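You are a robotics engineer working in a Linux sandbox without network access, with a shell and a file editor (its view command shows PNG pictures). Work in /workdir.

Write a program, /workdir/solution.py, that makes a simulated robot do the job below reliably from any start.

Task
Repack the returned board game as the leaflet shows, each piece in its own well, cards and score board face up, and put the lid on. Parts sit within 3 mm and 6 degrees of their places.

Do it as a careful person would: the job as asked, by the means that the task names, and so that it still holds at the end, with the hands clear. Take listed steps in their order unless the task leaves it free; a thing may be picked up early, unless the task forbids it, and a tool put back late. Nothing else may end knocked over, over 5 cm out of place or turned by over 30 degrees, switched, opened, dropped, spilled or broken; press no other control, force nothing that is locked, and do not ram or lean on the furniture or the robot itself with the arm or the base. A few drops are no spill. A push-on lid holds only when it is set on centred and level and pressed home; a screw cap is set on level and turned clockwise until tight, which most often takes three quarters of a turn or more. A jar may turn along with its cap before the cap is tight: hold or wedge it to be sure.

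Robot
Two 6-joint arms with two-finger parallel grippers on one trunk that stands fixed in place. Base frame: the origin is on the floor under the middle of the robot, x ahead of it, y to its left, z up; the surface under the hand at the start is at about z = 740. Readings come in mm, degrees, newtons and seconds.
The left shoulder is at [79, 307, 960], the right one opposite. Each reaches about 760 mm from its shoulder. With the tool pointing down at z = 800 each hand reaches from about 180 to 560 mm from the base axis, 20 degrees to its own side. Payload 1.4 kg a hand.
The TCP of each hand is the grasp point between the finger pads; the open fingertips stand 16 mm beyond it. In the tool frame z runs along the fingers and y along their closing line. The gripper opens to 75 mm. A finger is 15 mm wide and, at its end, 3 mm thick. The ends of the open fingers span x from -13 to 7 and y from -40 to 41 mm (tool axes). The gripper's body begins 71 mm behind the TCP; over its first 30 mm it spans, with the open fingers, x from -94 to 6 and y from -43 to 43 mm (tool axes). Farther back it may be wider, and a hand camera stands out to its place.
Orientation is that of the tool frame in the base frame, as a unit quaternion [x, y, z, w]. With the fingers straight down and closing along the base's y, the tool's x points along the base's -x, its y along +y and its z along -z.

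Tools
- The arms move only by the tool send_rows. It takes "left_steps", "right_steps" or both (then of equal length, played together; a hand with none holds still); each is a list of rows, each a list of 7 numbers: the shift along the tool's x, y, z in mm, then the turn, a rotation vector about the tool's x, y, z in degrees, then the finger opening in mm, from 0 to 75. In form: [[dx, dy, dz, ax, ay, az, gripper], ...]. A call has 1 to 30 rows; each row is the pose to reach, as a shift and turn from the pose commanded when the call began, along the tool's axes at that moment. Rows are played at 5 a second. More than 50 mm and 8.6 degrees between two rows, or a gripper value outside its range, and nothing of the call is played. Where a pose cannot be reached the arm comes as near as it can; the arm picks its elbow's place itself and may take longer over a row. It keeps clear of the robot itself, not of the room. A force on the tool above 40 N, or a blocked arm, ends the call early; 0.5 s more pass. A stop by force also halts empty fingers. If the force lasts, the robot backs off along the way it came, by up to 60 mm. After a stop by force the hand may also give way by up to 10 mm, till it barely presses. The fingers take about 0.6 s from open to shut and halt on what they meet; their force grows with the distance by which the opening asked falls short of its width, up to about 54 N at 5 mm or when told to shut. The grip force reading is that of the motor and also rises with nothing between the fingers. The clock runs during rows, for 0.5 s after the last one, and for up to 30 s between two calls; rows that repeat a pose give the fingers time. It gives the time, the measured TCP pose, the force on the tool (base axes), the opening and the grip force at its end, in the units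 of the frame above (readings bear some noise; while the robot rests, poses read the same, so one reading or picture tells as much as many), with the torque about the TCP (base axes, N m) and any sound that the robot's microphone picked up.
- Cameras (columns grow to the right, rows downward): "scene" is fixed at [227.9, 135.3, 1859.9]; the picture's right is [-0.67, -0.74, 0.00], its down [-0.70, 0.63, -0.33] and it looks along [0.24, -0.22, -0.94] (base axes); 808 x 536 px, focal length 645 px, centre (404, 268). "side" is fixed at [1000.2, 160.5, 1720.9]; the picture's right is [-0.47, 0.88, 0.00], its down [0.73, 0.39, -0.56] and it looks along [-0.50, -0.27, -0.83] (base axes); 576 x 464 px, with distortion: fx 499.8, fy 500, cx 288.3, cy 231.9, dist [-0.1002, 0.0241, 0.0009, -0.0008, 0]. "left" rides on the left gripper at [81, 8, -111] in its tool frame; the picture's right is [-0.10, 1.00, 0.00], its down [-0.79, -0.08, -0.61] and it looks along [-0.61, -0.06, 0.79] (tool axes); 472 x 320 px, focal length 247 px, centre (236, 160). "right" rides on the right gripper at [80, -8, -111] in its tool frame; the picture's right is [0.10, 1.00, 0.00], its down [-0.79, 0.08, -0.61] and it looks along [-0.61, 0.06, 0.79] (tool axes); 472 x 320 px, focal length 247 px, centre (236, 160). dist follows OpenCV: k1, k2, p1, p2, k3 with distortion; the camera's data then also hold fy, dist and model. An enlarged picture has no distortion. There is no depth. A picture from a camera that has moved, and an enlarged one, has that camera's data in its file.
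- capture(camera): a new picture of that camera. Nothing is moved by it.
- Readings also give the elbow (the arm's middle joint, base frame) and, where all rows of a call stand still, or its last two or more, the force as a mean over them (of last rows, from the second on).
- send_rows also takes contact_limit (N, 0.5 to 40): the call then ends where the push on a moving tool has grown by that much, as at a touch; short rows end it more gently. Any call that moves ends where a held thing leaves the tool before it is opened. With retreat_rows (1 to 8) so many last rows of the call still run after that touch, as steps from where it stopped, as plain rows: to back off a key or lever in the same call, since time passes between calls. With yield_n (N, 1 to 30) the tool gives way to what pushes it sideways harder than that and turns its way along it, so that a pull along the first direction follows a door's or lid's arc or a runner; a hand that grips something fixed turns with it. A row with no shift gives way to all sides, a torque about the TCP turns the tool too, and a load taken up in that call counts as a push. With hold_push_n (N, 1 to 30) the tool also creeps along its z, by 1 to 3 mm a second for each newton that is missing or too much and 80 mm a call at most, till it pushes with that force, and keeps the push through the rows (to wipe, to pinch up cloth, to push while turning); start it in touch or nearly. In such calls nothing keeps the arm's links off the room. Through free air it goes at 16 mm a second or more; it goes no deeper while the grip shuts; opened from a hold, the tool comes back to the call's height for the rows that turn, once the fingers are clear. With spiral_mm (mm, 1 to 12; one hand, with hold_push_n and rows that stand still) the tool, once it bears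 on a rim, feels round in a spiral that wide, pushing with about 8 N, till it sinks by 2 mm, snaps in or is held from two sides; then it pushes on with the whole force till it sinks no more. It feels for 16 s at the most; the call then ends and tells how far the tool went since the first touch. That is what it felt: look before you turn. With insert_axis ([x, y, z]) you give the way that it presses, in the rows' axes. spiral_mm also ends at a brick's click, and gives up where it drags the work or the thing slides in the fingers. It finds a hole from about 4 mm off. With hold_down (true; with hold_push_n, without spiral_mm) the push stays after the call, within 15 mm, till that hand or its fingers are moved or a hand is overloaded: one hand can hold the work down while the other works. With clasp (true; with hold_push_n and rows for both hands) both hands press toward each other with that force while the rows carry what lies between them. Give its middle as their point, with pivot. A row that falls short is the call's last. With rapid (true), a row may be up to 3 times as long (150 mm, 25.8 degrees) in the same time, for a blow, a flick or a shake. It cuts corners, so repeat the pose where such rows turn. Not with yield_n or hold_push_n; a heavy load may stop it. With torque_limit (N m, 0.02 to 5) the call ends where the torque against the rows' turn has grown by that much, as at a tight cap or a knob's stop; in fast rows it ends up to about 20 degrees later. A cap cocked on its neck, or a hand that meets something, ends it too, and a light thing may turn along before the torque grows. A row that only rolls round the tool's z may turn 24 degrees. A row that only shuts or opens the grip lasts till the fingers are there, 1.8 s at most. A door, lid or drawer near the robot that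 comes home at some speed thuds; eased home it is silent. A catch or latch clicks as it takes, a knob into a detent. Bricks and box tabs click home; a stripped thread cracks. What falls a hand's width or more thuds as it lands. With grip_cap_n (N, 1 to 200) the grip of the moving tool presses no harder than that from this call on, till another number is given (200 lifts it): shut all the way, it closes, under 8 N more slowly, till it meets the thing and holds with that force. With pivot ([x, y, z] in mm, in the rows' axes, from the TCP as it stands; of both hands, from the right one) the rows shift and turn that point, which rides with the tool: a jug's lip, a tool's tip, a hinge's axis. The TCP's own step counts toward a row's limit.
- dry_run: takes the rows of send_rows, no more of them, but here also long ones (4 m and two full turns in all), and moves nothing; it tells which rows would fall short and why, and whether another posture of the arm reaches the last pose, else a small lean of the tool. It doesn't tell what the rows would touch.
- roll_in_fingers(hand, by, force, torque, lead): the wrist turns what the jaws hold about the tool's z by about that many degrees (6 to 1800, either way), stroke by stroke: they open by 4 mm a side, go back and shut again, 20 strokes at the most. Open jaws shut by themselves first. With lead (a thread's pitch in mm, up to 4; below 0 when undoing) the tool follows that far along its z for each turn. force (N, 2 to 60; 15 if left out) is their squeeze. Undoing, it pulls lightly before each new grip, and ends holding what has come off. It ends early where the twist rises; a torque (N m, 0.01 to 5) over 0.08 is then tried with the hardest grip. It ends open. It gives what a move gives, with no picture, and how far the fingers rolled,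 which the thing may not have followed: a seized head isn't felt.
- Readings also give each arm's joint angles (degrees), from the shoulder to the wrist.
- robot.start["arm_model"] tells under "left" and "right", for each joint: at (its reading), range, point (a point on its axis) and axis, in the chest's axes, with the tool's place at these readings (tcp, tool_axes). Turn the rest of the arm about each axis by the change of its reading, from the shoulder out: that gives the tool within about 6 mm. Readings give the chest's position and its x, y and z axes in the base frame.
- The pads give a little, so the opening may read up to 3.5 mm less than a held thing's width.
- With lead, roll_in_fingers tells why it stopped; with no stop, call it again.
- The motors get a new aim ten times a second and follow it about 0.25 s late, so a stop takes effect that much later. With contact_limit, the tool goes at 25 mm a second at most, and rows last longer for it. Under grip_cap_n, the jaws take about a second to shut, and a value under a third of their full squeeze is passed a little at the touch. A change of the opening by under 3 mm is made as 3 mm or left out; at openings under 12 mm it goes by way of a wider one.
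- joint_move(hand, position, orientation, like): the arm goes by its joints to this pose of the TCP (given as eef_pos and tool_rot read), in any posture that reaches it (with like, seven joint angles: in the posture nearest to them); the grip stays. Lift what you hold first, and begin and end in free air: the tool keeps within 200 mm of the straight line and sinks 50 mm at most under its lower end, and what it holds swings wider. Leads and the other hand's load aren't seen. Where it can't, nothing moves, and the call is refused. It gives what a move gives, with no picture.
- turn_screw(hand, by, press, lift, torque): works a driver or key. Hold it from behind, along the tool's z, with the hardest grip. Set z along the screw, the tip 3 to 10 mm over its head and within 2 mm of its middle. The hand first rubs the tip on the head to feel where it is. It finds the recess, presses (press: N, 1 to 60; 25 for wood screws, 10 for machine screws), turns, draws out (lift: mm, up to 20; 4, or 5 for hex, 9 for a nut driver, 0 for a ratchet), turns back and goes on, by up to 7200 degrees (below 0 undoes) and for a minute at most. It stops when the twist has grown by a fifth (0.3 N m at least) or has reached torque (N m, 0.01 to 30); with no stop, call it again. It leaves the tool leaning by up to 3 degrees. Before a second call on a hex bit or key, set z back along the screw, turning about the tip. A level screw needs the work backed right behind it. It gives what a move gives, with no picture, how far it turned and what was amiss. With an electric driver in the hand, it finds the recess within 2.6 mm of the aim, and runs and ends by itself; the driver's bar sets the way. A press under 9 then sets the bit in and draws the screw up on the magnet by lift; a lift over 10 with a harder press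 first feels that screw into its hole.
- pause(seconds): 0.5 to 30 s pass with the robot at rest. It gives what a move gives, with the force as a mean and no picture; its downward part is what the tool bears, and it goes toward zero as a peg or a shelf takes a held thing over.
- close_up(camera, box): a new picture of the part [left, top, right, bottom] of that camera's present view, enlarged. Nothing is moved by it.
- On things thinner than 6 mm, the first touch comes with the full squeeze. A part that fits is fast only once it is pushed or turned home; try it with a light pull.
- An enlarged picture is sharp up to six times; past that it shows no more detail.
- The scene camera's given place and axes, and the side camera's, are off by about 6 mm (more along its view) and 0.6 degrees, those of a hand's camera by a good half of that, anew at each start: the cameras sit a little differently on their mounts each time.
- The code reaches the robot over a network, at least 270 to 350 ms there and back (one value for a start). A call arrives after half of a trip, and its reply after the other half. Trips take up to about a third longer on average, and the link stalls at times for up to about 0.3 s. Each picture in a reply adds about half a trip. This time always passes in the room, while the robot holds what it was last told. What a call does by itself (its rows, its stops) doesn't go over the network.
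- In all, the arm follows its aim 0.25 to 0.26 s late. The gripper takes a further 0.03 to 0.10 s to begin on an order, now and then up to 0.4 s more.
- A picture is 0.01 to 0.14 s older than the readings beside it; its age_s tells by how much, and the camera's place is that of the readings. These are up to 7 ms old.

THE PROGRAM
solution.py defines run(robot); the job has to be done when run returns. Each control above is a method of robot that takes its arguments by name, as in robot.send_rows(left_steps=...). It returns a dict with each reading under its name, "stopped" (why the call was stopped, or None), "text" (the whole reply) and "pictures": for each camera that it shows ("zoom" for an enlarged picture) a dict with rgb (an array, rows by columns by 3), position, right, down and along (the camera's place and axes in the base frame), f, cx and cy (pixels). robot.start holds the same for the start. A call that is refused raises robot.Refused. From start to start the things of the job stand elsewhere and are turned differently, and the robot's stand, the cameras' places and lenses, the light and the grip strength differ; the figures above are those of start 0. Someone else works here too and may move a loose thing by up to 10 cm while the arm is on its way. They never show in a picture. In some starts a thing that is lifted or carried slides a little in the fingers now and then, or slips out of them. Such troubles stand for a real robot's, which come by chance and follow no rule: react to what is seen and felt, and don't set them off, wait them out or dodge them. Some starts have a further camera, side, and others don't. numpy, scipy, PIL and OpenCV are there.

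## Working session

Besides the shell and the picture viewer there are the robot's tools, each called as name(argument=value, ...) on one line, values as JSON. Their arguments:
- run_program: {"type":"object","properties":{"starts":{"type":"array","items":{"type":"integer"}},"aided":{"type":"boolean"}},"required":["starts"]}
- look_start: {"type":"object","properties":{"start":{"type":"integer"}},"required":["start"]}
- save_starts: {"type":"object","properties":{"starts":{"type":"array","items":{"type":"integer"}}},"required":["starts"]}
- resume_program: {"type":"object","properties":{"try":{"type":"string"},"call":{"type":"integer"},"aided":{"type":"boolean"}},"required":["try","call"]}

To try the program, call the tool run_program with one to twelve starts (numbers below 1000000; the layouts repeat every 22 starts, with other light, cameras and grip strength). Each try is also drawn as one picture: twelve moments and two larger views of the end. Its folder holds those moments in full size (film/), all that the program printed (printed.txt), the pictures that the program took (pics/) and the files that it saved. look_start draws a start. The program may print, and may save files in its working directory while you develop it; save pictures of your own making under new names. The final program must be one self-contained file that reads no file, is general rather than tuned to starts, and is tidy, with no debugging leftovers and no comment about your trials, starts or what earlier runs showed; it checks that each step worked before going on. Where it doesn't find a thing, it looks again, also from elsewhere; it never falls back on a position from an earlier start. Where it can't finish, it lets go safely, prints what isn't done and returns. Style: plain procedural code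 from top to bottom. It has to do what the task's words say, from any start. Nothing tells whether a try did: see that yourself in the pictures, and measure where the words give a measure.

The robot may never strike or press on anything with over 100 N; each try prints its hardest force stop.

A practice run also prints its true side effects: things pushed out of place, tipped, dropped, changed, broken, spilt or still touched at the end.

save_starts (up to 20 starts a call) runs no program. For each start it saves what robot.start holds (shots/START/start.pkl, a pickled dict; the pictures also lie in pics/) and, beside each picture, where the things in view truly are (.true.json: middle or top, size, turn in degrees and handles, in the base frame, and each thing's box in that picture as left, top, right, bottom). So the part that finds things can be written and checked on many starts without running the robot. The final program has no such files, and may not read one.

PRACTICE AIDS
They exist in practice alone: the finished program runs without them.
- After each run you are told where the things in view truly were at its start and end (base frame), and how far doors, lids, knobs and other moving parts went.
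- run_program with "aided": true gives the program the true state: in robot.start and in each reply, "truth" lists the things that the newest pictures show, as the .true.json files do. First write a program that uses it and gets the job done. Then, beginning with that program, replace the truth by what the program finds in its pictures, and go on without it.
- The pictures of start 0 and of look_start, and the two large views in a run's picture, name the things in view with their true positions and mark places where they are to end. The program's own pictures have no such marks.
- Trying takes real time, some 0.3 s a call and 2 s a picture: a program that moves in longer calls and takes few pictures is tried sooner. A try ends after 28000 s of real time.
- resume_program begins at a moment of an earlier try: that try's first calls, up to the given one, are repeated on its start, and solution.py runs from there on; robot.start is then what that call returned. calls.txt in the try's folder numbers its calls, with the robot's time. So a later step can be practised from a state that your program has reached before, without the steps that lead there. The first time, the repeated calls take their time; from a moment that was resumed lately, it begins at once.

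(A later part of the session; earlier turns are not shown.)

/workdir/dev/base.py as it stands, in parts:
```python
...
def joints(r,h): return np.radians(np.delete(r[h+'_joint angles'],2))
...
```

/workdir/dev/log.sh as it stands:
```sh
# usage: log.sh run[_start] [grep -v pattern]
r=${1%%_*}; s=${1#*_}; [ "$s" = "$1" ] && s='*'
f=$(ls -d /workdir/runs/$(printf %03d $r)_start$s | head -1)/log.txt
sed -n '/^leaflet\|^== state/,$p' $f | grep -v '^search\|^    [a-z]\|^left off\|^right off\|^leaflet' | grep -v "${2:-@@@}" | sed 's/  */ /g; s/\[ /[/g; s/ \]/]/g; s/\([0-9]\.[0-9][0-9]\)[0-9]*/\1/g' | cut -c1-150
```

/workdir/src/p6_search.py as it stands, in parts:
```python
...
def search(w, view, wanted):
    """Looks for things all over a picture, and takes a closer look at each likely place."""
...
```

```bash
cd /workdir && cat dev/st.py; grep -n "box" runs/050_start40/log.txt | sed 's/  */ /g; s/\[ /[/g; s/ \]/]/g' | cut -c1-130 | awk 'NR>8' | head -70
```

```text
import sys,pickle,glob; sys.path[:0]=['/workdir','/workdir/dev']
import solution as S; from solution import *
S._D.save=False
def state(run,n):
    r,_,s=run.partition('_'); d=glob.glob('/workdir/runs/%03d_start%s'%(int(r),s or '*'))[0]
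    w=new_world(Record(start=pickle.load(open(d+'/state/start.pkl','rb')))); S._D.resume=(d,n); dbg_load(w); return w
def piece(w,name): return [t for t in w.things if t.name.startswith(name)][0]
34: fit 20 right box f247 n618 share 0.92 step [-5.15 -7.14 -6.3] [0.07 2.28 1.97] chi 1.8 
35: fit 21 right box f247 n647 share 0.82 step [1.4 -3.4 -3.47] [-0.27 0.18 -0.35] chi 1.3 
36: fit 22 right box f247 n486 share 0.80 step [-0.06 -1.42 -1.8] [-0.68 -0.28 -0.38] chi 1.7 
37: fit 23 right box f247 n613 share 0.89 step [-1.27 -0.18 -0.91] [-0.02 0.2 0.07] chi 0.6 
38: fit 24 right box f247 n654 share 0.92 step [0.77 0.32 0.49] [0.04 -0.17 -0.02] chi 0.5 
39: fit 25 right box f247 n613 share 0.89 step [-0.19 1.71 -0.72] [-0.12 0.07 0.08] chi 1.3 
40: fit 26 left box f247 n582 share 0.91 step [-0.05 0.07 -0.42] [-0.19 0.2 0.05] chi 0.1 
41: fit 27 left box f247 n674 share 0.88 step [0.12 -0.34 -0.35] [-0.08 -0.13 -0.17] chi 0.5 
42: fit 28 left box f247 n551 share 0.99 step [-0.91 0.41 -1.68] [0.38 0.31 -0.24] chi 0.8 
43: fit 29 left box f247 n493 share 0.93 step [0.48 1.01 0.2] [0.41 -0.12 0.14] chi 1.2 
44: fit 30 left box f247 n645 share 0.89 step [-0.45 1.93 -0.33] [0.13 -0.02 0.08] chi 0.8 
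45: fit 31 left box f247 n656 share 0.94 step [2.37 0.81 0.91] [-0.04 -0.21 0.27] chi 1.5 
46: fit 32 right box f247 n606 share 0.93 step [0.12 0.27 0.3] [0.7 0.12 -0.] chi 0.5 
47: fit 33 right box f247 n643 share 0.82 step [-2.69 -0.7 -2.85] [-0.17 0.55 -0.26] chi 0.8 
48: fit 34 right box f247 n486 share 0.80 step [0.39 -0.39 -0.24] [-0.5 -0.13 -0.21] chi 1.3 
49: fit 35 right box f247 n606 share 0.90 step [-0.93 -0.54 -0.27] [0.09 0.11 0.06] chi 0.4 
50: fit 36 right box f247 n654 share 0.92 step [0.42 -0.06 0.08] [-0.03 -0.21 0.06] chi 0.8 
51: fit 37 right box f247 n611 share 0.89 step [-0.01 1.5 -0.66] [-0.13 -0.04 0.05] chi 1.2 
56: fit 42 scene box f2037 n698 share 0.93 step [-0.06 0.35 0.15] [-0.05 -0.13 -0.04] chi 0.5 
59: box (array([408.9 , -54.07, 739.99]), np.float64(11.7), np.float64(1.0)) 
75:DRAG box left 50 [408.9 -54.07] [310. -80.] -90 [-60. 74. 48.] 0 0.0 t=119/56
76: again box [0.88, 0.88] [0.96, 0.96, 0.96]
77: fit 43 left box f247 n508 share 0.96 step [-1.11 0.81 -0.48] [0.01 0.2 0.12] chi 0.8 
78: fit 44 left box f247 n403 share 0.93 step [-0.33 -0.5 -0.24] [-0. -0.05 -0.1] chi 0.8 
79: again box [0.93, 0.92] [0.87, 0.87, 0.87]
80: fit 45 scene box f1735 n641 share 0.87 step [2.24 -3.07 -0.05] [0.01 -0.02 0.54] chi 0.3 
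98: fit 54 left box f304 n387 share 0.97 step [-0.45 -0.61 -0.33] [-0.1 -0.17 -0.08] chi 1.3 
99: fit 55 left box f247 n341 share 0.92 step [-0.5 -0.74 -0.06] [-0.04 -0.04 -0.05] chi 1.1 
101: fit 57 left box f403 n203 share 0.98 step [0.11 0.02 -0.11] [-0.02 -0.06 0.02] chi 0.5 
104: fit 59 left box f403 n173 share 1.00 step [0.23 -0.8 -0.02] [-0.05 -0.14 -0.16] chi 1.7 
106: fit 60 left box f295 n438 share 0.91 step [0.96 -0.77 1.1] [-0.16 -0.1 0.08] chi 1.4 
107: fit 61 left box f527 n133 share 1.00 step [0.05 0.04 -0.05] [0.02 -0.05 -0.02] chi 0.6 
151: fit 83 left box f302 n299 share 0.95 step [-0.3 -0.86 0.25] [-0.07 -0.01 -0.09] chi 0.9 
152: fit 84 left box f247 n281 share 0.91 step [0.2 -0.07 -0.29] [-0.05 0.03 -0.01] chi 0.7 
154: fit 86 left box f410 n186 share 0.96 step [0.69 -0.62 1.1] [-0.18 -0.03 0.] chi 1.8 
157: fit 88 left box f410 n170 share 0.97 step [0.18 -0.31 -0.73] [-0.01 0.01 -0.05] chi 1.6 
159: fit 89 left box f299 n347 share 0.95 step [0.81 -0.34 0.62] [-0.12 -0.07 0.03] chi 1.1 
160: fit 90 left box f539 n166 share 1.00 step [0.05 -0.03 -0.] [0. -0.02 -0.03] chi 0.5 
187: box (array([311.6 , -83.47, 739.82]), np.float64(-89.3), np.float64(1.0)) 
235: box (array([311.53, -83.4 , 739.82]), np.float64(-89.3), np.float64(1.0)) 
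266: fit 119 left box f247 n203 share 0.84 step [0.77 0.04 0.23] [-0.06 -0. 0.09] chi 0.9 
267: fit 120 left box f247 n239 share 0.87 step [-0.57 -0.52 0.05] [-0.05 0.07 -0.11] chi 1.1 
269: fit 122 left box f531 n112 share 0.81 step [-0.57 -0.62 -0.32] [-0.08 0.1 -0.04] chi 1.1 
272: fit 124 left box f530 n106 share 0.87 step [-0.83 -0.73 -0.45] [-0.04 0.03 -0.09] chi 1.4 
275: fit 126 left box f531 n111 share 0.80 step [-0.22 -0.28 -0.1] [-0.06 0.08 0.04] chi 0.7 
278: fit 128 left box f530 n106 share 0.78 step [1.1 0.78 -0.6] [0.11 -0.08 0.15] chi 2.2 
281: fit 130 left box f531 n102 share 0.75 step [-0.61 -0.92 0.43] [-0.07 -0.06 -0.09] chi 1.3 
284: fit 132 left box f531 n110 share 0.79 step [-0.05 0.09 -0.15] [0.02 0.03 0.02] chi 0.4 
287: fit 134 left box f531 n108 share 0.76 step [0.1 -0.17 0.15] [-0.04 0.03 0.02] chi 0.5 
290: fit 136 left box f530 n101 share 0.78 step [-1.27 -0.99 -0.21] [-0.08 0.08 -0.14] chi 1.6 
292: fit 137 left box f247 n246 share 0.83 step [-2.87 -0.34 0.01] [0.11 0.15 -0.65] chi 4.3 
293: fit 138 left box f629 n79 share 0.96 step [0.25 -0.18 -0.01] [0.04 -0.13 -0.23] chi 2.3 
335: fit 159 left box f247 n232 share 0.97 step [-3.09 -0.7 0.11] [0.07 0.12 -0.66] chi 4.2 
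336: fit 160 left box f247 n230 share 0.82 step [-2.02 0.16 0.05] [0.13 0.14 -0.41] chi 3.1 
338: fit 162 left box f431 n173 share 0.84 step [-2.01 0.45 0.14] [0.12 0.09 -0.63] chi 4.7 
341: fit 164 left box f431 n169 share 0.80 step [-2.2 -0.57 0.07] [0.04 0.06 -0.68] chi 4.4 
344: fit 166 left box f431 n168 share 0.89 step [-0.74 0.59 0.05] [0.09 0.05 -0.45] chi 3.4 
347: fit 168 left box f431 n167 share 0.86 step [-0.1 0.77 0.03] [0.05 -0.01 -0.33] chi 3.1 
350: fit 170 left box f432 n168 share 0.94 step [-2.05 -0.88 0.03] [-0.02 0.08 -0.65] chi 4.0 
353: fit 172 left box f431 n169 share 0.95 step [0.06 -0.08 0.17] [-0.02 -0.07 -0.39] chi 2.7 
356: fit 174 left box f431 n163 share 0.86 step [-1.84 -1.82 1.] [-0.19 -0.03 -0.63] chi 4.2 
359: fit 176 left box f431 n161 share 0.91 step [0.9 0.81 -0.3] [0.03 -0.03 -0.12] chi 2.2 
362: fit 178 left box f432 n163 share 0.90 step [-1.93 -0.68 -0.61] [0.06 0.04 -0.61] chi 3.6 
365: fit 180 left box f432 n168 share 0.91 step [-0.91 -0.28 0.13] [0.01 0.02 -0.43] chi 2.7 
368: fit 182 left box f431 n168 share 0.90 step [-1.74 -1.02 -0.16] [-0.04 0.09 -0.56] chi 3.4 
371: fit 184 left box f431 n165 share 0.87 step [-0.4 0.13 -0.15] [0.04 -0.04 -0.24] chi 1.8 
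374: fit 186 left box f432 n164 share 0.93 step [-1.4 -0.65 -0.08] [-0.01 0.07 -0.45] chi 2.7 
377: fit 188 left box f432 n167 share 0.92 step [-0.85 -0.19 -0.01] [-0. 0.07 -0.35] chi 2.3 
380: fit 190 left box f432 n168 share 0.88 step [-1.07 -0.31 0.06] [0. 0.06 -0.32] chi 2.1 
383: fit 192 left box f431 n160 share 0.90 step [-0.33 -0.37 -0.16] [-0.01 -0.06 -0.33] chi 2.1 
```

```bash
cd /workdir && cat > dev/looks.py <<'E'
import sys,glob,re
for d in sorted(glob.glob('/workdir/runs/%03d_start*'%int(sys.argv[1]))):
    out=[];n=0;name=None;chi=0
    for l in open(d+'/log.txt'):
        if l.startswith('PACK'): name=l[5:].split()[0][:3]+l[5:].split()[1][:1];n=0;chi=0
        if l.startswith('  look'): n+=1
        m=re.search(r'fit \d+ (left|right) box.*chi ([\d.]+)',l)
        if m: chi=max(chi,float(m.group(2)))
        if l.startswith('SEAT') and name and n: out.append('%s:%d(%.1f)'%(name,n,chi));name=None
    print(d[-7:],' '.join(out))
E
python dev/looks.py 50; sh dev/log.sh 50_40 | sed -n '168,190p' | grep -v " box f"; sh dev/log.sh 50_24 | grep -B22 -A6 "TROUBLE the timer" | grep -v " box f"
```

```text
start24 orac:3(1.9) purc:3(1.8) tub0:4(2.3) tim0:2(2.4) fird:3(1.9) secd:4(1.6) grep:4(1.1) redp:4(2.1) blup:2(1.8) yelp:2(2.3) scob:3(2.2)
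start30 orac:2(3.2) purc:2(2.1) tub0:3(2.7) tim0:4(3.1) fird:3(4.1) secd:2(2.8) grep:2(1.7) redp:2(1.9) blup:2(5.4) yelp:2(4.7) scob:4(2.3)
start31 orac:4(1.5) purc:4(1.6) tub0:3(1.4) tim0:2(2.7) fird:2(1.2) secd:2(2.4) grep:2(1.7) redp:2(1.6) blup:2(1.7) yelp:3(1.7) scob:2(1.1)
start33 orac:2(1.8) purc:2(2.3) tub2:3(2.1) tim0:2(2.1) fird:2(4.0) secd:2(5.5) grep:2(5.8) redp:2(1.3) blup:3(2.7) yelp:2(3.1) scob:3(1.7)
start36 orac:4(2.3) purc:2(1.0) tub2:3(1.7) tim0:2(1.7) fird:2(1.7) secd:2(2.2) grep:4(1.2) redp:2(1.8) blup:2(2.6) yelp:2(2.4) scob:4(2.2)
start40 orac:2(1.7) purc:2(1.8) tub3:8(4.3) tim1:16(4.7) fird:2(3.3) secd:4(3.4) grep:4(2.6) redp:3(1.7) blup:2(2.1) yelp:2(2.6) scob:2(2.9)
 fit 125 left tub f531 n140 share 0.81 step [-0. -0.02 0.1] [-0.34 0.08 -0.01] chi 0.8 
 look [1.01 2.17 -1.38] [3.55 -4.14 5.6] [-5.5 6.8 0.5]
 fit 127 left tub f530 n139 share 0.71 step [-0.04 0.07 0.02] [0.58 0.28 0.03] chi 0.9 
 look [0.48 2.81 -0.82] [2.56 -5.47 1.02] [-6.2 10.4 3.]
 fit 129 left tub f531 n139 share 0.68 step [0.02 -0.07 -0.06] [0.27 0.18 0.01] chi 0.7 
 look [-0.49 1.72 -0.77] [-2.06 -4.78 0.49] [3.3 -4.2 3.1]
 fit 131 left tub f531 n139 share 0.83 step [-0.07 0.13 0.23] [0.09 0.28 0.01] chi 1.1 
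 look [0.31 2.01 -0.69] [2.85 -2.74 6.51] [-6.3 9.7 0.6]
 fit 133 left tub f531 n139 share 0.83 step [-0.01 0.05 0.03] [0.01 0.09 0.] chi 0.4 
 look [1.58 1.76 -0.49] [2.58 -2.42 6.18] [-6.8 10.3 0.2]
 fit 135 left tub f530 n95 share 0.89 step [-0.01 0.11 -0.05] [1.46 0.42 0.04] chi 1.9 
 look [-0.51 2.56 -1.65] [1.97 -1.82 -2.95] [-0.1 0.1 2.7]
 fit 139 left tub f629 n110 share 0.93 step [0.06 -2.34 1.52] [1.14 0.57 -0.01] chi 3.1 
SEAT tub True 0.93 [2.32 0.03 1.46] t=486/205
== state 279
 fit 163 left timer f533 n180 share 0.77 step [0.64 1.53 0.14] [0.14 -0.1 0.23] chi 2.7 
 grip error [-0.05 0.55 -0.53 -0.14 1.24 1.15]
 width 20.9 21
 fit 164 left timer f466 n165 share 0.92 step [1.19 1.71 0.36] [0.75 -0.41 -0.87] chi 1.5 
 slide? 0.92 0.92 152 152 [1.93 0.19 -0.74 0.16 0.86 0.82] 2.2
 fit 165 left timer f466 n165 share 0.92 step [1.05 1.51 0.08] [0.62 -0.33 -0.84] chi 2.2 
 fit 166 left timer f460 n165 share 0.81 step [0.01 0.15 0.18] [0.09 0. -0.02] chi 0.1 
 slide? 0.81 0.81 134 134 [0.11 0.01 -0.2 0. 0.09 0.02] 0.3
 fit 167 left timer f460 n165 share 0.81 step [0. 0.08 0.1] [0.06 0. -0.02] chi 0.2 
 fit 170 left timer f393 n157 share 0.91 step [0.05 0.06 0.18] [-0.29 -0. -0.04] chi 0.6 
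 look [0.38 -0.11 0.26] [-0.09 -0.71 2.6] [-0.5 -0.8 -4.6]
 fit 172 left timer f393 n122 share 0.00 step [0.01 -0.08 -0.22] [-3.21 -0.02 0.26] chi 4.0 REJECT
 fit 173 left timer f393 n118 share 0.87 step [-0.01 -0.62 -0.73] [-3.73 -0.03 0.3] chi 1.3 
 look [3.64 2.11 0.21] [1.43 -0.16 -3.12] [1.6 -2.1 6.5]
 fit 177 left timer f512 n96 share 0.46 step [-0.32 -2.29 1.4] [-3.38 -0.02 0.71] chi 4.3 REJECT
SEAT timer False 0.46 [-0. 0. 0.] t=578/248
TROUBLE the timer has not settled in its well t=578/248
 fit 180 right timer f612 n104 share 0.65 step [-0.6 -0.98 1.36] [-1.39 -0.01 0.86] chi 2.5 
SEAT timer True 0.65 [0.96 -0.62 1.24] t=600/258
== state 356
PACK first die 0.2 left 10.0 t=600/258
```

```bash
cd /workdir && sed -n '/^def dbg_play/,/^def dbg_[a-oq-z]/p' dev/dbg.py; awk '$1>=425 && $1<=470' runs/050_start40/joints.txt | head -5; head -3 runs/050_start40/joints.txt; ls runs/050_start40
```

```text
def dbg_play(w,paths,reply):
    for h in paths:
        e=as_step(inv(w.arms[h].command)@read_pose(reply,h))
        bad=reply['stopped'] or [k for k in reply if 'out of reach' in k]
        if bad or norm(reply[h+'_wrist_force'])>14: dbg('  play',h,'t=%.0f'%reply['clock'],'err',w.arms[h].command[:3,:3]@e[:3],'F',reply[h+'_wrist_force'],bad or '')
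    _D.clock=reply['clock']
    if _D.save:
        with open('joints.txt','a') as f:
            for h in paths: print(_D.calls,h,len(paths[h]),*np.round(commanded_joints(w,h)/DEG,3),*np.round(w.arms[h].joints/DEG,3),*reply[h+'_wrist_force'],*np.round(tool_pose(w,h)[:3,3],2),file=f)
def dbg_state(w):
425 left 5 28.527 40.93 101.125 35.83 87.978 82.295 28.636 40.766 101.076 36.09 88.153 82.056 -3.6 1.9 2.5 380.88 82.87 763.63
427 left 2 28.609 41.168 100.396 36.992 88.017 82.215 28.624 41.25 100.24 36.762 88.094 82.04 -5.5 2.5 2.4 381.63 82.83 763.37
428 left 2 28.636 40.587 100.338 37.428 88.093 82.084 28.604 41.033 100.278 37.1 88.064 82.017 5.4 -3.3 -4.3 380.54 83.37 763.97
429 left 4 28.636 40.587 100.338 37.428 88.093 82.084 28.527 41.036 100.302 37.077 88.062 81.94 1.3 -1.0 0.2 380.56 83.55 763.9
430 left 4 28.405 38.324 99.164 41.011 88.128 81.923 28.345 38.612 99.226 40.487 87.994 81.864 0.6 -1.0 -3.4 380.92 83.58 782.95
18 left 38 47.384 31.05 86.367 50.386 115.555 -73.503 47.381 30.994 86.489 50.918 114.695 -72.531 -4.6 4.9 -0.6 428.37 59.34 914.19
19 left 38 60.941 34.887 84.916 46.702 118.274 -81.325 60.964 34.68 84.888 47.238 117.517 -80.904 0.4 -2.1 2.4 379.12 -36.02 903.78
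21 left 8 35.804 20.049 74.886 64.748 84.498 -98.46 35.875 19.932 75.46 63.984 85.092 -97.875 -0.2 -0.1 -3.4 445.04 68.1 1006.64
calls.txt
dbg
film
film.png
joints.txt
log.txt
pics
printed.txt
solution.py
state
```

```bash
cd /workdir && awk '$1>=252 && $1<=280' runs/050_start40/joints.txt | awk '{printf "%d n%d | cmd %.2f %.2f %.2f %.2f %.2f %.2f | err %.2f %.2f %.2f %.2f %.2f %.2f | F %s %s %s | %.1f %.1f %.1f\n",$1,$3,$4,$5,$6,$7,$8,$9,$10-$4,$11-$5,$12-$6,$13-$7,$14-$8,$15-$9,$16,$17,$18,$19,$20,$21}'; grep -n "JOINT_LOW\|JOINT_HIGH" src/p1_arm.py | head -3; sh dev/log.sh 50_40 | sed -n '146,168p' | grep -v " box f"
```

```text
252 n3 | cmd 58.51 59.80 55.07 42.30 81.69 -16.78 | err 0.72 -0.50 0.41 -0.57 0.49 0.19 | F -6.7 11.9 -1.1 | 339.0 -162.5 802.6
253 n4 | cmd 58.58 58.63 56.50 40.61 83.10 -14.91 | err 0.61 -0.17 0.73 0.05 -0.07 -0.81 | F 6.6 -10.8 -1.9 | 339.1 -159.2 800.4
254 n3 | cmd 58.68 59.35 55.72 41.81 82.44 -16.57 | err 0.63 -0.90 1.26 -1.12 0.51 0.42 | F -5.5 6.8 0.5 | 338.7 -160.5 801.4
256 n7 | cmd 58.72 59.25 57.46 39.53 82.36 -17.11 | err 0.67 -1.04 0.99 0.33 0.60 0.52 | F 3.5 -7.2 6.3 | 336.9 -158.1 797.1
257 n6 | cmd 58.82 59.99 56.23 40.72 83.88 -14.88 | err 0.57 -1.31 1.31 -0.54 -0.30 -0.75 | F -6.2 10.4 3.0 | 338.8 -159.6 798.6
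259 n4 | cmd 58.28 56.13 61.84 35.84 81.76 -16.54 | err 0.65 0.01 0.42 0.47 0.94 0.12 | F 5.6 -10.8 -1.2 | 337.7 -158.1 799.2
260 n4 | cmd 57.64 58.74 57.08 40.61 80.07 -17.33 | err 0.81 -1.12 1.23 -0.95 1.22 0.33 | F -5.1 7.2 0.5 | 340.2 -160.4 804.9
261 n3 | cmd 58.02 58.08 59.15 38.25 82.39 -14.92 | err 0.57 -0.61 0.67 0.70 -0.48 -0.97 | F 3.3 -4.2 3.1 | 337.8 -156.3 798.8
263 n3 | cmd 58.26 59.18 56.34 41.19 81.44 -16.49 | err 0.64 -1.11 1.46 -1.37 0.28 0.18 | F -6.9 11.2 -0.1 | 339.7 -161.2 803.0
264 n3 | cmd 58.30 58.27 58.36 39.03 81.08 -17.26 | err 0.68 -0.72 1.26 -0.35 0.68 0.74 | F 5.7 -10.2 0.2 | 337.5 -158.3 797.8
265 n4 | cmd 58.39 58.58 57.31 40.36 82.66 -14.92 | err 0.63 -0.74 0.65 -0.55 0.12 -0.75 | F -6.3 9.7 0.6 | 340.5 -160.3 803.7
267 n3 | cmd 58.60 57.69 58.86 38.52 82.32 -16.44 | err 0.62 -0.08 0.23 0.70 0.44 0.34 | F 6.8 -9.9 -1.9 | 337.7 -158.7 800.0
268 n3 | cmd 58.18 55.80 62.16 35.55 80.94 -17.02 | err 0.80 0.07 0.19 0.68 1.34 0.42 | F 1.4 -1.4 -1.3 | 337.9 -158.7 801.2
269 n3 | cmd 58.45 56.84 61.01 37.01 83.22 -14.95 | err 0.63 -0.71 0.64 -0.56 0.13 -0.68 | F -6.8 10.3 0.2 | 340.2 -159.6 803.1
271 n7 | cmd 58.01 58.36 59.06 38.45 80.83 -16.22 | err 0.66 -0.74 0.61 -0.64 1.00 0.20 | F -3.2 3.9 1.1 | 339.6 -161.2 799.4
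272 n7 | cmd 58.06 58.30 60.58 36.34 81.18 -16.97 | err 0.66 -0.67 0.17 0.34 0.90 0.19 | F -0.1 0.1 2.7 | 340.0 -160.2 795.1
274 n9 | cmd 58.06 56.04 67.00 29.08 80.83 -14.79 | err 0.61 -0.17 0.12 0.95 0.98 -0.84 | F 4.7 -7.8 1.5 | 338.9 -157.6 782.6
275 n4 | cmd 58.19 56.98 65.72 30.86 81.20 -16.45 | err 0.55 -1.12 1.61 -1.37 0.51 0.28 | F -6.7 9.9 1.5 | 339.1 -158.8 782.2
276 n3 | cmd 58.19 56.98 65.72 30.86 81.20 -16.45 | err 0.47 -0.85 1.35 -0.75 0.49 0.22 | F 1.8 -3.1 0.3 | 338.6 -157.4 781.6
277 n8 | cmd 58.31 50.73 67.78 35.01 81.13 -16.92 | err 0.60 0.16 0.09 -0.55 0.58 0.36 | F 5.5 -8.7 -1.0 | 333.1 -151.4 818.9
280 n2 | cmd 58.51 49.24 63.13 40.73 82.00 -16.10 | err 0.55 0.11 0.74 -1.67 -0.04 -0.46 | F -0.6 -1.0 -4.1 | 337.3 -153.1 848.3
7:JOINT_LOW = np.array([-148, -88, 10, -88, 2, -118]) * DEG
8:JOINT_HIGH = np.array([173, 118, 175, 88, 178, 118]) * DEG
 there timer 0.87
 fit 111 scene timer f4392 n182 share 0.83 step [0.02 0.01 -0.06] [0.01 -0.02 -0.] chi 0.3 
 again tub [0.86, 0.82] [0.86, 0.86, 0.86]
 fit 112 left tub f679 n181 share 0.86 step [-0.68 0.66 0.35] [-0.14 0.18 -0.03] chi 1.4 
 fit 113 left tub f834 n164 share 0.85 step [-0.07 0.85 1.11] [-0.1 0.15 0.03] chi 2.4 
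 fit 114 left tub f790 n162 share 0.80 step [-0.54 -0.55 0.16] [-0.16 0.22 -0.05] chi 1.6 
 grip error [2.51 4.19 3.42 -1.6 0.53 -1.35]
 width 34.6 36
 fit 115 left tub f650 n139 share 0.73 step [-0.1 0.08 -0.68] [0.18 1.3 -0.01] chi 1.5 
 slide? 0.73 0.73 101 101 [0.08 -0.09 0.71 -0.93 0.84 0.35] 1.2
 fit 116 left tub f650 n139 share 0.73 step [-0.16 0.04 -0.61] [0.27 1.31 -0.01] chi 1.3 
 fit 117 left tub f651 n139 share 0.70 step [-0.78 2.5 -0.5] [11.7 3.22 0.27] chi 1.3 
 slide? 0.7 0.7 97 97 [-0.22 -0.09 0.49 -0.18 0.13 -0.18] 22.5
 fit 118 left tub f651 n139 share 0.70 step [-0.02 -0.17 -0.2] [0.11 -0.04 0.] chi 0.6 
 fit 121 left tub f531 n139 share 0.78 step [-0.07 0.04 0.13] [-0.14 0.01 0.] chi 0.5 
 look [0.56 0.98 -1.23] [3. -3.77 4.26] [-8.1 10. 0.]
 fit 123 left tub f530 n139 share 0.66 step [-0.09 0.06 0.12] [0.84 0.52 0.03] chi 1.7 
 look [0.02 2.11 -1.06] [-0.32 -4.7 0.42] [4.6 -8.2 3.2]
 fit 125 left tub f531 n140 share 0.81 step [-0. -0.02 0.1] [-0.34 0.08 -0.01] chi 0.8 
```

```bash
cd /workdir && grep -n "joint_move\|left the tool" runs/050_start40/calls.txt | cut -c1-150 | head -20; python - <<'E'
import numpy as np,re
for run in ['050_start40','050_start33']:
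    jm=[(int(l.split()[0].strip(':.')),l) for l in open(f'/workdir/runs/{run}/calls.txt') if 'joint_move' in l]
    rows=[l.split() for l in open(f'/workdir/runs/{run}/joints.txt')]
    print(run)
    seg=[];last=None
    for r in rows+[['9999','x']]:
        if r[1]!=last and seg:
            a=np.array([[float(x) for x in s[3:15]] for s in seg])
            print(last,seg[0][0],seg[-1][0],len(seg),np.round((a[:,6:]-a[:,:6]).mean(0),2)) if len(seg)>5 else 0
            seg=[]
        last=r[1];seg.append(r)
E
grep -n "TROUBLE" runs/050_start33/log.txt; grep -n "== state" runs/050_start33/log.txt | tr '\n' ' '
```

```text
1:1 2.0 s joint_move
2:2 4.5 s joint_move
32:32 56.3 s joint_move
47:47 93.3 s joint_move
54:54 107.2 s joint_move
61:61 120.4 s joint_move
75:75 160.2 s joint_move
158:158 288.7 s joint_move
176:176 317.2 s joint_move
203:203 365.6 s joint_move
404:404 682.9 s joint_move
419:419 704.6 s joint_move
658:658 1060.3 s joint_move
719:719 1140.7 s joint_move
732:732 1175.5 s joint_move
790:790 1269.8 s joint_move
798:798 1292.3 s joint_move
050_start40
left 18 31 8 [-0.03 -0.01 -0.03  0.11 -0.06  0.1 ]
right 33 46 8 [ 0.07  0.09 -0.2   0.27  0.01  0.18]
left 63 157 54 [ 0.02 -0.04  0.03 -0.04 -0.    0.1 ]
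right 159 202 26 [ 0.05 -0.03  0.07 -0.16 -0.05  0.09]
left 206 403 135 [ 0.56 -0.52  0.5  -0.25  0.28 -0.12]
left 420 657 138 [ 0.01 -0.13  0.2  -0.11 -0.02  0.04]
right 668 731 29 [-0.01 -0.03 -0.01 -0.14  0.24 -0.07]
050_start33
left 18 31 8 [ 0.07  0.04 -0.06  0.07 -0.05  0.1 ]
right 33 46 8 [-0.08 -0.07  0.29 -0.3  -0.12 -0.05]
left 63 85 16 [-0.04 -0.03 -0.01  0.06  0.01  0.  ]
right 87 109 16 [-0.02 -0.03  0.12  0.06 -0.03 -0.01]
left 111 314 129 [-0.01  0.03  0.01 -0.02 -0.04 -0.  ]
right 316 346 19 [ 0.01 -0.03 -0.01  0.04 -0.08  0.1 ]
left 348 438 55 [-0.04 -0.06  0.04 -0.   -0.02 -0.01]
right 440 471 19 [ 0.03 -0.15  0.11 -0.05 -0.16  0.06]
left 473 514 18 [-0.06 -0.11  0.12 -0.04 -0.05 -0.03]
right 516 602 42 [-0.02 -0.09  0.06 -0.11  0.13  0.02]
left 614 620 6 [-0.33  0.39 -0.48  0.31 -0.09 -0.64]
right 670 677 6 [ 0.11 -0.25  0.02  0.13  0.03 -0.03]
482:TROUBLE a move ended early: stopped in row 1 (right hand): the held thing left the tool; the commanded pose is now the measured one t=914/355
74:== state 62 91:== state 83 109:== state 107 118:== state 125 138:== state 148 164:== state 175 182:== state 196 208:== state 225 237:== state 259 254:== state 282 280:== state 312 306:== state 344 333:== state 377 360:== state 406 386:== state 436 415:== state 469 442:== state 499 501:== state 532 573:== state 587 587:== state 604 
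```

```bash
cd /workdir && cat src/pz_run.py src/p9_box.py
```

```text
# ---------------------------------------------------------------- the job

def free_hands(w):
    """Opens the hands, unless they still hold a piece."""
    if w.clasped:
        unclasp_lid(w)
        w.lid.found = False
    for hand, arm in w.arms.items():
        if arm.opening == 0:
            set_fingers(w, hand, 0, 2)
        piece = held_by(w, hand)
        if piece and arm.width < piece.width / 2:
            suppose(w, piece, pose_of(w, piece), spread(5, 5))
            piece.found = False
        if arm.opening == 0 and not held_by(w, hand):
            set_fingers(w, hand, arm.width + 10, 2)


def next_thing(w):
    """The thing whose turn it is."""
    if w.box.found and not box_is_placed(w):
        return w.box
    return next(thing for thing in w.pieces + [w.lid] if not thing.packed)


def next_step(w):
    """Does the first thing that is still to do."""
    for piece in w.pieces:
        if piece.holder:
            return lay_down(w, piece)
    missing = [thing.name for thing in w.things if not thing.found]
    if missing:
        raise Trouble("not found: " + ", ".join(missing))
    thing = next_thing(w)
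    thing.tries += 1
    if thing is w.box:
        return place_box(w)
    if thing is w.lid:
        return close_box(w)
    if thing is w.pieces[-1]:
        inspect(w, w.pieces[:-1])
    pack(w, thing)


def finish(w):
    """Puts down what is still held and takes the hands away."""
    for hand in HANDS:
        for _ in range(3):
            with suppress(Trouble):
                free_hands(w)
                if held_by(w, hand):
                    lay_down(w, held_by(w, hand))
                park(w, hand)
                break


def run(robot):
    robot = _Count(robot)  #DBG
    w = new_world(robot)
    look_round = True
    look_round = dbg_load(w)  #DBG
    while not w.lid.packed and all(thing.failures < 7 and thing.tries < 14 for thing in w.things):
        try:
            if look_round:
                free_hands(w)
                survey(w)
                dbg_state(w)  #DBG
            look_round = False
            dbg_save(w)  #DBG
            next_step(w)
        except Trouble as trouble:
            print("Trouble: %s." % trouble)
            dbg("TROUBLE", trouble)  #DBG
            next_thing(w).failures += 1
            next_thing(w).failures += 2 * ("not found" in str(trouble))  #DBG
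            look_round = True
    finish(w)
    left = [thing.name for thing in w.pieces + [w.lid] if not thing.packed]
    print("Not done: %s." % ", ".join(left) if left else "The game is packed and its lid is on.")


# ---------------------------------------------------------------- pulling the box within reach

WORK_PLACES = [(x, y) for x in (310, 340) for y in (0, 40, -40, 80, -80)]


def work_yaw(w):
    """The box is to stand across the robot's front, that way round which is nearer to how the lid lies."""
    if w.work_yaw is None:
        w.work_yaw = np.copysign(90 * DEG, yaw_of(pose_of(w, w.lid)))
    return w.work_yaw


def box_is_placed(w):
    pose, slack = pose_of(w, w.box), 25 if any(piece.packed for piece in w.pieces) else 10
    return (abs(pose[0, 3] - 325) < 15 + slack and abs(pose[1, 3]) < 80 + slack
            and abs(wrapped(yaw_of(pose) - work_yaw(w))) < 0.6 * slack * DEG)


def box_ways(w):
    """Ways of the box to a work place, each with its cost and the pieces that stand in it."""
    start = pose_of(w, w.box)
    spin = wrapped(work_yaw(w) - yaw_of(start))
    fixed = solids_of(w, [w.lid]) + [w.leaflet]
    options = []
    for spin in [spin] + [spin - np.copysign(2 * np.pi, spin)] * int(abs(spin) > 110 * DEG):
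        for x, y in WORK_PLACES:
            for timing in TIMINGS:
                way = ground_way(start, np.array([x, y]), spin, timing)
                blockers = [piece for piece in w.pieces
                            if not piece.packed and is_hit(w.box, way, solids_of(w, [piece]), 13)]
                cost = 3 * len(blockers) + 20 * is_hit(w.box, way, fixed, 8) + abs(spin) / 2
                options.append((cost + (x - 310) / 30 + (y / 60) ** 2 + 0.1 * TIMINGS.index(timing), way, blockers))
    return possible(options)


def place_box(w):
    """Takes the box one step towards a place that both hands reach well."""
    for cost, way, blockers in box_ways(w)[:25]:
        dbg("BOX", round(cost, 1), way[-1][:2, 3], [b.name for b in blockers])  #DBG
        if blockers:
            swept = [(raised(pose, 20), w.box.size / 2 + 8) for pose in way[::-5]]
            for piece in blockers:
                if set_aside(w, piece, ways_in(w, piece, way[-1]), swept):
                    return
            return make_room(w, blockers[0], swept)
        if drag(w, w.box, [way], ([grip for grip, _ in w.box.grips], 20, 0)):
            return
    make_room(w, w.box)


# ---------------------------------------------------------------- the lid

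SQUEEZE, HOOK_DEPTH, COCK_X, COCK_Y = 15.0, 13.0, 17.0, 19.0
BEND = np.array([0.3, 0.1, 0.1, 0.4, 1.2, 0.6]) * DEG
LID_HALF_HEIGHT, LID_GYRATION = LID_SIZE[2] / 2, 125.0
LID_TIMINGS = TIMINGS[:2] + [((0.4, 1), (0, 0.6), (0, 1))]


def clasp_tip(hand):
    """The outer edge of the inner fingertip, with which a wide open hand bears on the lid's side."""
    return np.array([1, -40.4 * HANDS[hand], 16])


def clasp_grip(w, hand, tilt, gap):
    """The tool's pose in the lid's frame, with its fingertip a gap away from the lid's side."""
    side = HANDS[hand]
    return (turn(Z, 90 * DEG - work_yaw(w)) @ shift(side * (LID_SIZE[0] / 2 + gap), 0, 8) @ turn(Y, 10 * DEG * side)
            @ turn(Z, -90 * DEG) @ turn(Y, -tilt * DEG) @ DOWN @ shift(*-clasp_tip(hand)))


def clasp_plan(w, lid):
    """The cost of lifting the lid from a pose onto the box between both hands, and each hand's tilt."""
    seat = pose_of(w, w.box) @ w.lid.seat
    poses = np.array([lid, raised(lid, 90), raised(seat, 70), seat])
    total, tilts = 0, {}
    for hand in HANDS:
        options = []
        for tilt in (12, 0, 22):
            tools = np.concatenate([poses @ clasp_grip(w, hand, tilt, gap) for gap in (18, -SQUEEZE)])
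            cost = strain(w, hand, tools).max() + 0.02 * abs(tilt - 12)
            if np.isfinite(cost) and clearance(tools[:2], hand_points(75), solids_of(w, [w.box]) + [w.leaflet]).min() > 8:
                options.append((cost, tilt))
        cost, tilts[hand] = min(options, default=(np.inf, 0))
        total += cost
    return total, tilts


def shove_lid(w, spin):
    """Turns the lid by shoving a side near its end with the shut fingers, and tells whether it could."""
    start, options = pose_of(w, w.lid), []
    fingers = np.array([pose @ shift(z=-6) for pose, _ in grips(0, [(yaw, 0) for yaw in range(0, 360, 20)], (0, 20, 35, 50))])
    for quarter, most in product(range(4), (40 * DEG, 22 * DEG)):
        side, (depth, length) = turn(Z, quarter * 90 * DEG), np.roll(LID_SIZE[:2] / 2, quarter)
        lever, angle = -np.sign(spin) * (length - 16), np.clip(spin, -most, most)
        pivot = start @ side @ shift(y=-LID_GYRATION ** 2 / lever)
        way = pivot @ turn(Z, np.linspace(0, angle + np.copysign(2 * DEG, spin), 50)) @ inv(pivot) @ start
        tools = side @ shift(-depth - 10, lever) @ fingers
        tools = tools[clearance(tools, hand_points(0), [(np.eye(4), LID_SIZE / 2)]) > 3]
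        x, y = way[-1][:2, 3]
        if 330 < x < max(660, start[0, 3]) and abs(y) < 520 and not is_hit(w.lid, way, obstacles(w, [w.lid])[1:], 25):
            options.append((np.hypot(x - 500, y / 2) / 100 + 6 * abs(spin - angle), way, tools))
    return any(drag(w, w.lid, [way], (tools, 0, 0)) for _, way, tools in possible(options))


def bring_lid(w):
    """Takes the lid one step towards a place where both hands can lift it, even if it ends a little askew.

    If it has to turn much and there is no room for that, it is first pulled into the open.
    """
    start = pose_of(w, w.lid)
    spin = wrapped(work_yaw(w) - yaw_of(start))
    if abs(spin) < 12 * DEG:
        places = [(sum(min(clasp_plan(w, on_table(x + 10, y, work_yaw(w) + askew * DEG) @ w.lid.rests[0])[0], 5)
                       for askew in (-7, 7)), (x, y)) for x, y in product(range(340, 581, 30), range(-260, 261, 40))]
    elif shove_lid(w, spin):
        return
    else:
        places = [(np.hypot(x - 490, abs(y) - 350) / 100, (x, y)) for x, y in product(range(430, 581, 30), range(-420, 421, 70))]
    places = possible((cost + norm(place - start[:2, 3]) / 500, np.array(place)) for cost, place in places
                      if cost < 10 and norm(place - start[:2, 3]) > 50)
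    ways = (ground_way(start, place, spin * (abs(spin) < 12 * DEG), timing) for _, place in places for timing in LID_TIMINGS)
    ways = list(islice((way for way in ways if not is_hit(w.lid, way, obstacles(w, [w.lid])[1:], 16)), 12))
    if not (drag(w, w.lid, ways, (top_grips(w.lid), 75, PUSH)) or drag_nearer(w, w.lid)):
        raise Trouble("no hand can pull the lid within reach")


def pair_pose(w):
    """A frame between the two fingertips that clasp the lid."""
    left, right = (tool_pose(w, hand) @ shift(*clasp_tip(hand)) for hand in HANDS)
    across = (left - right)[:3, 3]
    ahead = np.cross(across, (left + right)[:3, 2])
    axes = np.stack([across, ahead, np.cross(across, ahead)], 1)
    pose = shift(*(left + right)[:3, 3] / 2)
    pose[:3, :3] = axes / norm(axes, axis=0)
    return pose


def move_lid(w, goals, pace):
    """Carries the clasped lid through poses."""
    start, held = pose_of(w, w.lid), inv(pair_pose(w)) @ pose_of(w, w.lid)
    way = [start]
    for goal in goals:
        way += between(way[-1], goal, pace, pace / 2)
    lead(w, {hand: [pose @ inv(start) @ tool_pose(w, hand) for pose in way[1:]] for hand in HANDS}, 2, True)
    suppose(w, w.lid, pair_pose(w) @ held, spread(1 + 0.02 * pace * len(way), 0.5 + 0.04 * len(way)))
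    for hand in HANDS:
        at = w.index[hand + " bend"]
        w.cov[at, at] += np.diag((BEND / 3) ** 2)


def see_lid(w):
    """Looks with all cameras at the box and the clasped lid, which may have swung between the fingertips."""
    views = [view_of(w, "scene", w.lid, 15)] + [take_view(w, hand) for hand in HANDS]
    swings = pose_of(w, w.lid) @ shift(z=8) @ turn(X, np.array([0, -5, 5, -11, 11]) * DEG) @ shift(z=-8)
    loosen(w, w.lid, spread(0, (0, 2, 0)))

    def share_at(pose):
        w.value["lid"] = pose
        return sum(fit(w, view, w.lid, reach=5, need=np.inf, surprise=7) for view in views)

    w.value["lid"] = swings[0] if share_at(swings[0]) > 2.1 else max(swings, key=share_at)
    seen = 0
    for view in views:
        seen += fit(w, view, w.lid, reach=5, need=0.35, surprise=7) >= 0.35
        fit(w, view, w.box, reach=3, need=0.6, surprise=5)
    if seen < 2:
        raise Trouble("the lid is not where it should be")
    off = as_step(inv(pose_of(w, w.box) @ w.lid.seat) @ pose_of(w, w.lid)) / spread(1, 1)  #DBG
    dbg("LID", off, [w.arms[h].force.tolist() for h in HANDS], *[w.value[h + " bend"] / DEG for h in HANDS])  #DBG


def clasp_lid(w, tilts):
    for hand in HANDS:
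        w.arms[hand].opening = 75.0
        rise(w, hand)
        travel(w, hand, raised(pose_of(w, w.lid) @ clasp_grip(w, hand, tilts[hand], 18), 75))
        locate(w, hand, w.lid)
    for hand in HANDS:
        tip = shift(*clasp_tip(hand))
        for gap, height in ((14, 12), (6, 0)):
            goal = raised(pose_of(w, w.lid) @ clasp_grip(w, hand, tilts[hand], gap), height)
            close_in(w, hand, tip, goal @ tip, 1.5, 1, pace=8)
            if height:
                see(w, hand, w.lid)
    lead(w, {hand: [pose_of(w, w.lid) @ clasp_grip(w, hand, tilts[hand], gap) for gap in np.linspace(5, -SQUEEZE, 10)]
             for hand in HANDS}, 2)
    w.clasped = True
    for hand in HANDS:
        forget(w, hand + " bend", BEND)
    loosen(w, w.lid, flat_spread(3, 1))
    see_lid(w)


def unclasp_lid(w):
    """Moves the hands apart and up."""
    outward = pair_pose(w)[:3, 0]
    w.clasped = False
    for hand in HANDS:
        forget(w, hand + " bend")
        w.value[hand + " bend"][:] = 0
    for move in (lambda side: shift(*outward * side * 14), lambda side: shift(z=70)):
        lead(w, {hand: between(tool_pose(w, hand), move(side) @ tool_pose(w, hand), 4, 2) for hand, side in HANDS.items()})


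def cocked(w, aside, depth, rises):
    """The lid's pose with its near left corner lowest: aside from the box's corner along x and y,
    a depth below the rim, and with the next corners along x and y higher by the rises."""
    corner = np.sign(pose_of(w, w.box)[:2, :2].T @ (-1, 1))
    inside, outside = corner * (LID_SIZE[:2] / 2 - WALL), corner * (np.array([BOX_X, BOX_Y]) + aside)
    tilt = turn(Y, rises[0] / 2 / inside[0]) @ turn(X, -rises[1] / 2 / inside[1])
    return pose_of(w, w.box) @ shift(*outside, BOX_TOP - depth) @ tilt @ shift(*-inside, LID_HALF_HEIGHT)


def hook_lid_on(w, gap):
    """Hooks one corner of the lid over the box. Then draws it against the left wall and lowers its right end,
    and draws it against the near wall and lowers its far side."""
    for depth, pace in ((-20, 8), (-6, 2), (3, 2), (HOOK_DEPTH, 2)):
        see_lid(w)
        move_lid(w, [cocked(w, gap, depth, (COCK_X, COCK_Y))], pace)
    for steps in ([((-2, gap), (COCK_X, COCK_Y)), ((-3.5, gap), (0, COCK_Y))], [((1, -2), (0, COCK_Y)), ((1, -4), (0, 0))]):
        see_lid(w)
        loosen(w, w.box, flat_spread(4, 1))
        move_lid(w, [cocked(w, aside, HOOK_DEPTH, rises) for aside, rises in steps], 1)
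    for _ in range(3):
        see_lid(w)
        height, lean = lid_height(w)
        if height < 5 or height + 100 * lean > LID_SIZE[2] - WALL - 2:
            break
        lid = pose_of(w, w.lid)
        move_lid(w, [on_table(*lid[:2, 3], yaw_of(lid)) @ raised(w.lid.seat, max(height - 12, 1))], 2)
    if height >= 15:
        raise Trouble("the lid does not go over the box")


def lid_height(w):
    """How high the lid is above its seat, and how far it leans."""
    lid = pose_of(w, w.lid)
    return lid[2, 3] - TABLE - w.lid.seat[2, 3], np.arccos(min(lid[2, 2], 1))


def lift_lid_on(w, tilts):
    """Lifts the lid between both hands and sets it on the box; if it does not go on, it is laid down again."""
    for hand in HANDS:
        park(w, hand)
    see(w, "scene", w.box, 20)
    clasp_lid(w, tilts)
    lying = pose_of(w, w.lid)
    lifted = raised(lying, TABLE + CARRY_HEIGHT + 10 + LID_HALF_HEIGHT - lying[2, 3])
    try:
        for _ in range(2):
            move_lid(w, [lifted], 6)
        hook_lid_on(w, 3 + w.lid.tries / 3)
    except Trouble:
        move_lid(w, [raised(pose_of(w, w.lid), lifted[2, 3] - pose_of(w, w.lid)[2, 3]), lifted, raised(lying, 12)], 6)
        move_lid(w, [raised(lying, -2)], 2)
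        raise
    unclasp_lid(w)
    suppose(w, w.lid, pose_of(w, w.lid), spread((1, 1, 5), 1.5))


def press_lid(w):
    """Presses the lid home with two fingertips, and looks whether it is."""
    lid = pose_of(w, w.lid)
    plans = [(*best_way(w, hand, approach(lid @ np.array(top_grips(w.lid)), REACH_IN), 75, [(obstacles(w, w.things), 3, 18)]), hand)
             for hand in HANDS]
    _, k, hand = min(plans)
    grip = top_grips(w.lid)[k]
    take_over(w, hand)
    travel(w, hand, approach(lid @ grip, REACH_IN)[-1])
    see(w, hand, w.lid)
    lid = pose_of(w, w.lid)
    home = on_table(*lid[:2, 3], yaw_of(lid)) @ w.lid.seat
    close_in(w, hand, np.eye(4), raised(lid @ grip, 2), 2, 2, pace=8)
    tool = tool_pose(w, hand)
    lead(w, {hand: between(tool, raised(home @ grip, -10), 2, 2)}, 4)
    dbg("PRESS", w.arms[hand].force, (tool - tool_pose(w, hand))[:3, 3])  #DBG
    slide(w, hand, approach(tool, REACH_IN)[-1], 8)
    suppose(w, w.lid, home, spread((2, 2, 4), 1.5))
    see(w, hand, w.lid)
    park(w, hand)
    see(w, "scene", w.lid, 20)
    height, lean = lid_height(w)
    dbg("HOME", height, lean / DEG)  #DBG
    w.lid.packed = abs(height) < 2.5 and lean < 1.2 * DEG


def check_board(w):
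    """Looks from above, with the hands out of the way, whether the score board lies within its fence."""
    board = w.pieces[-1]
    for hand in HANDS:
        park(w, hand)
    see(w, "scene", w.box, 20)
    seat, view = pose_of(w, board), view_of(w, "scene", board, 15)
    best_start(w, view, board, [seat @ shift(x) for x in (0, -3, 3, -6, 6)], spread((1.5, 1.5, 2), 0.7), 2)
    if fit(w, view, board) < 0.45 or norm((pose_of(w, board) - seat)[:2, 3]) > 2.8:
        board.packed = board.found = False
        raise Trouble("the score board does not lie within its fence")
    dbg("BOARD", (pose_of(w, board) - seat)[:3, 3])  #DBG


def close_box(w):
    """Takes the lid one step towards its place on the box."""
    if is_in_box(w, pose_of(w, w.lid)) and lid_height(w)[0] < 15:
        return press_lid(w)
    if not is_in_box(w, pose_of(w, w.lid)):
        check_board(w)
    cost, tilts = clasp_plan(w, pose_of(w, w.lid))
    dbg("CLASP", round(cost, 1), tilts, pose_of(w, w.lid)[:3, 3], yaw_of(pose_of(w, w.lid)) / DEG)  #DBG
    if cost > 1 + w.lid.tries / 2:
        return bring_lid(w)
    lift_lid_on(w, tilts)
    press_lid(w)
```

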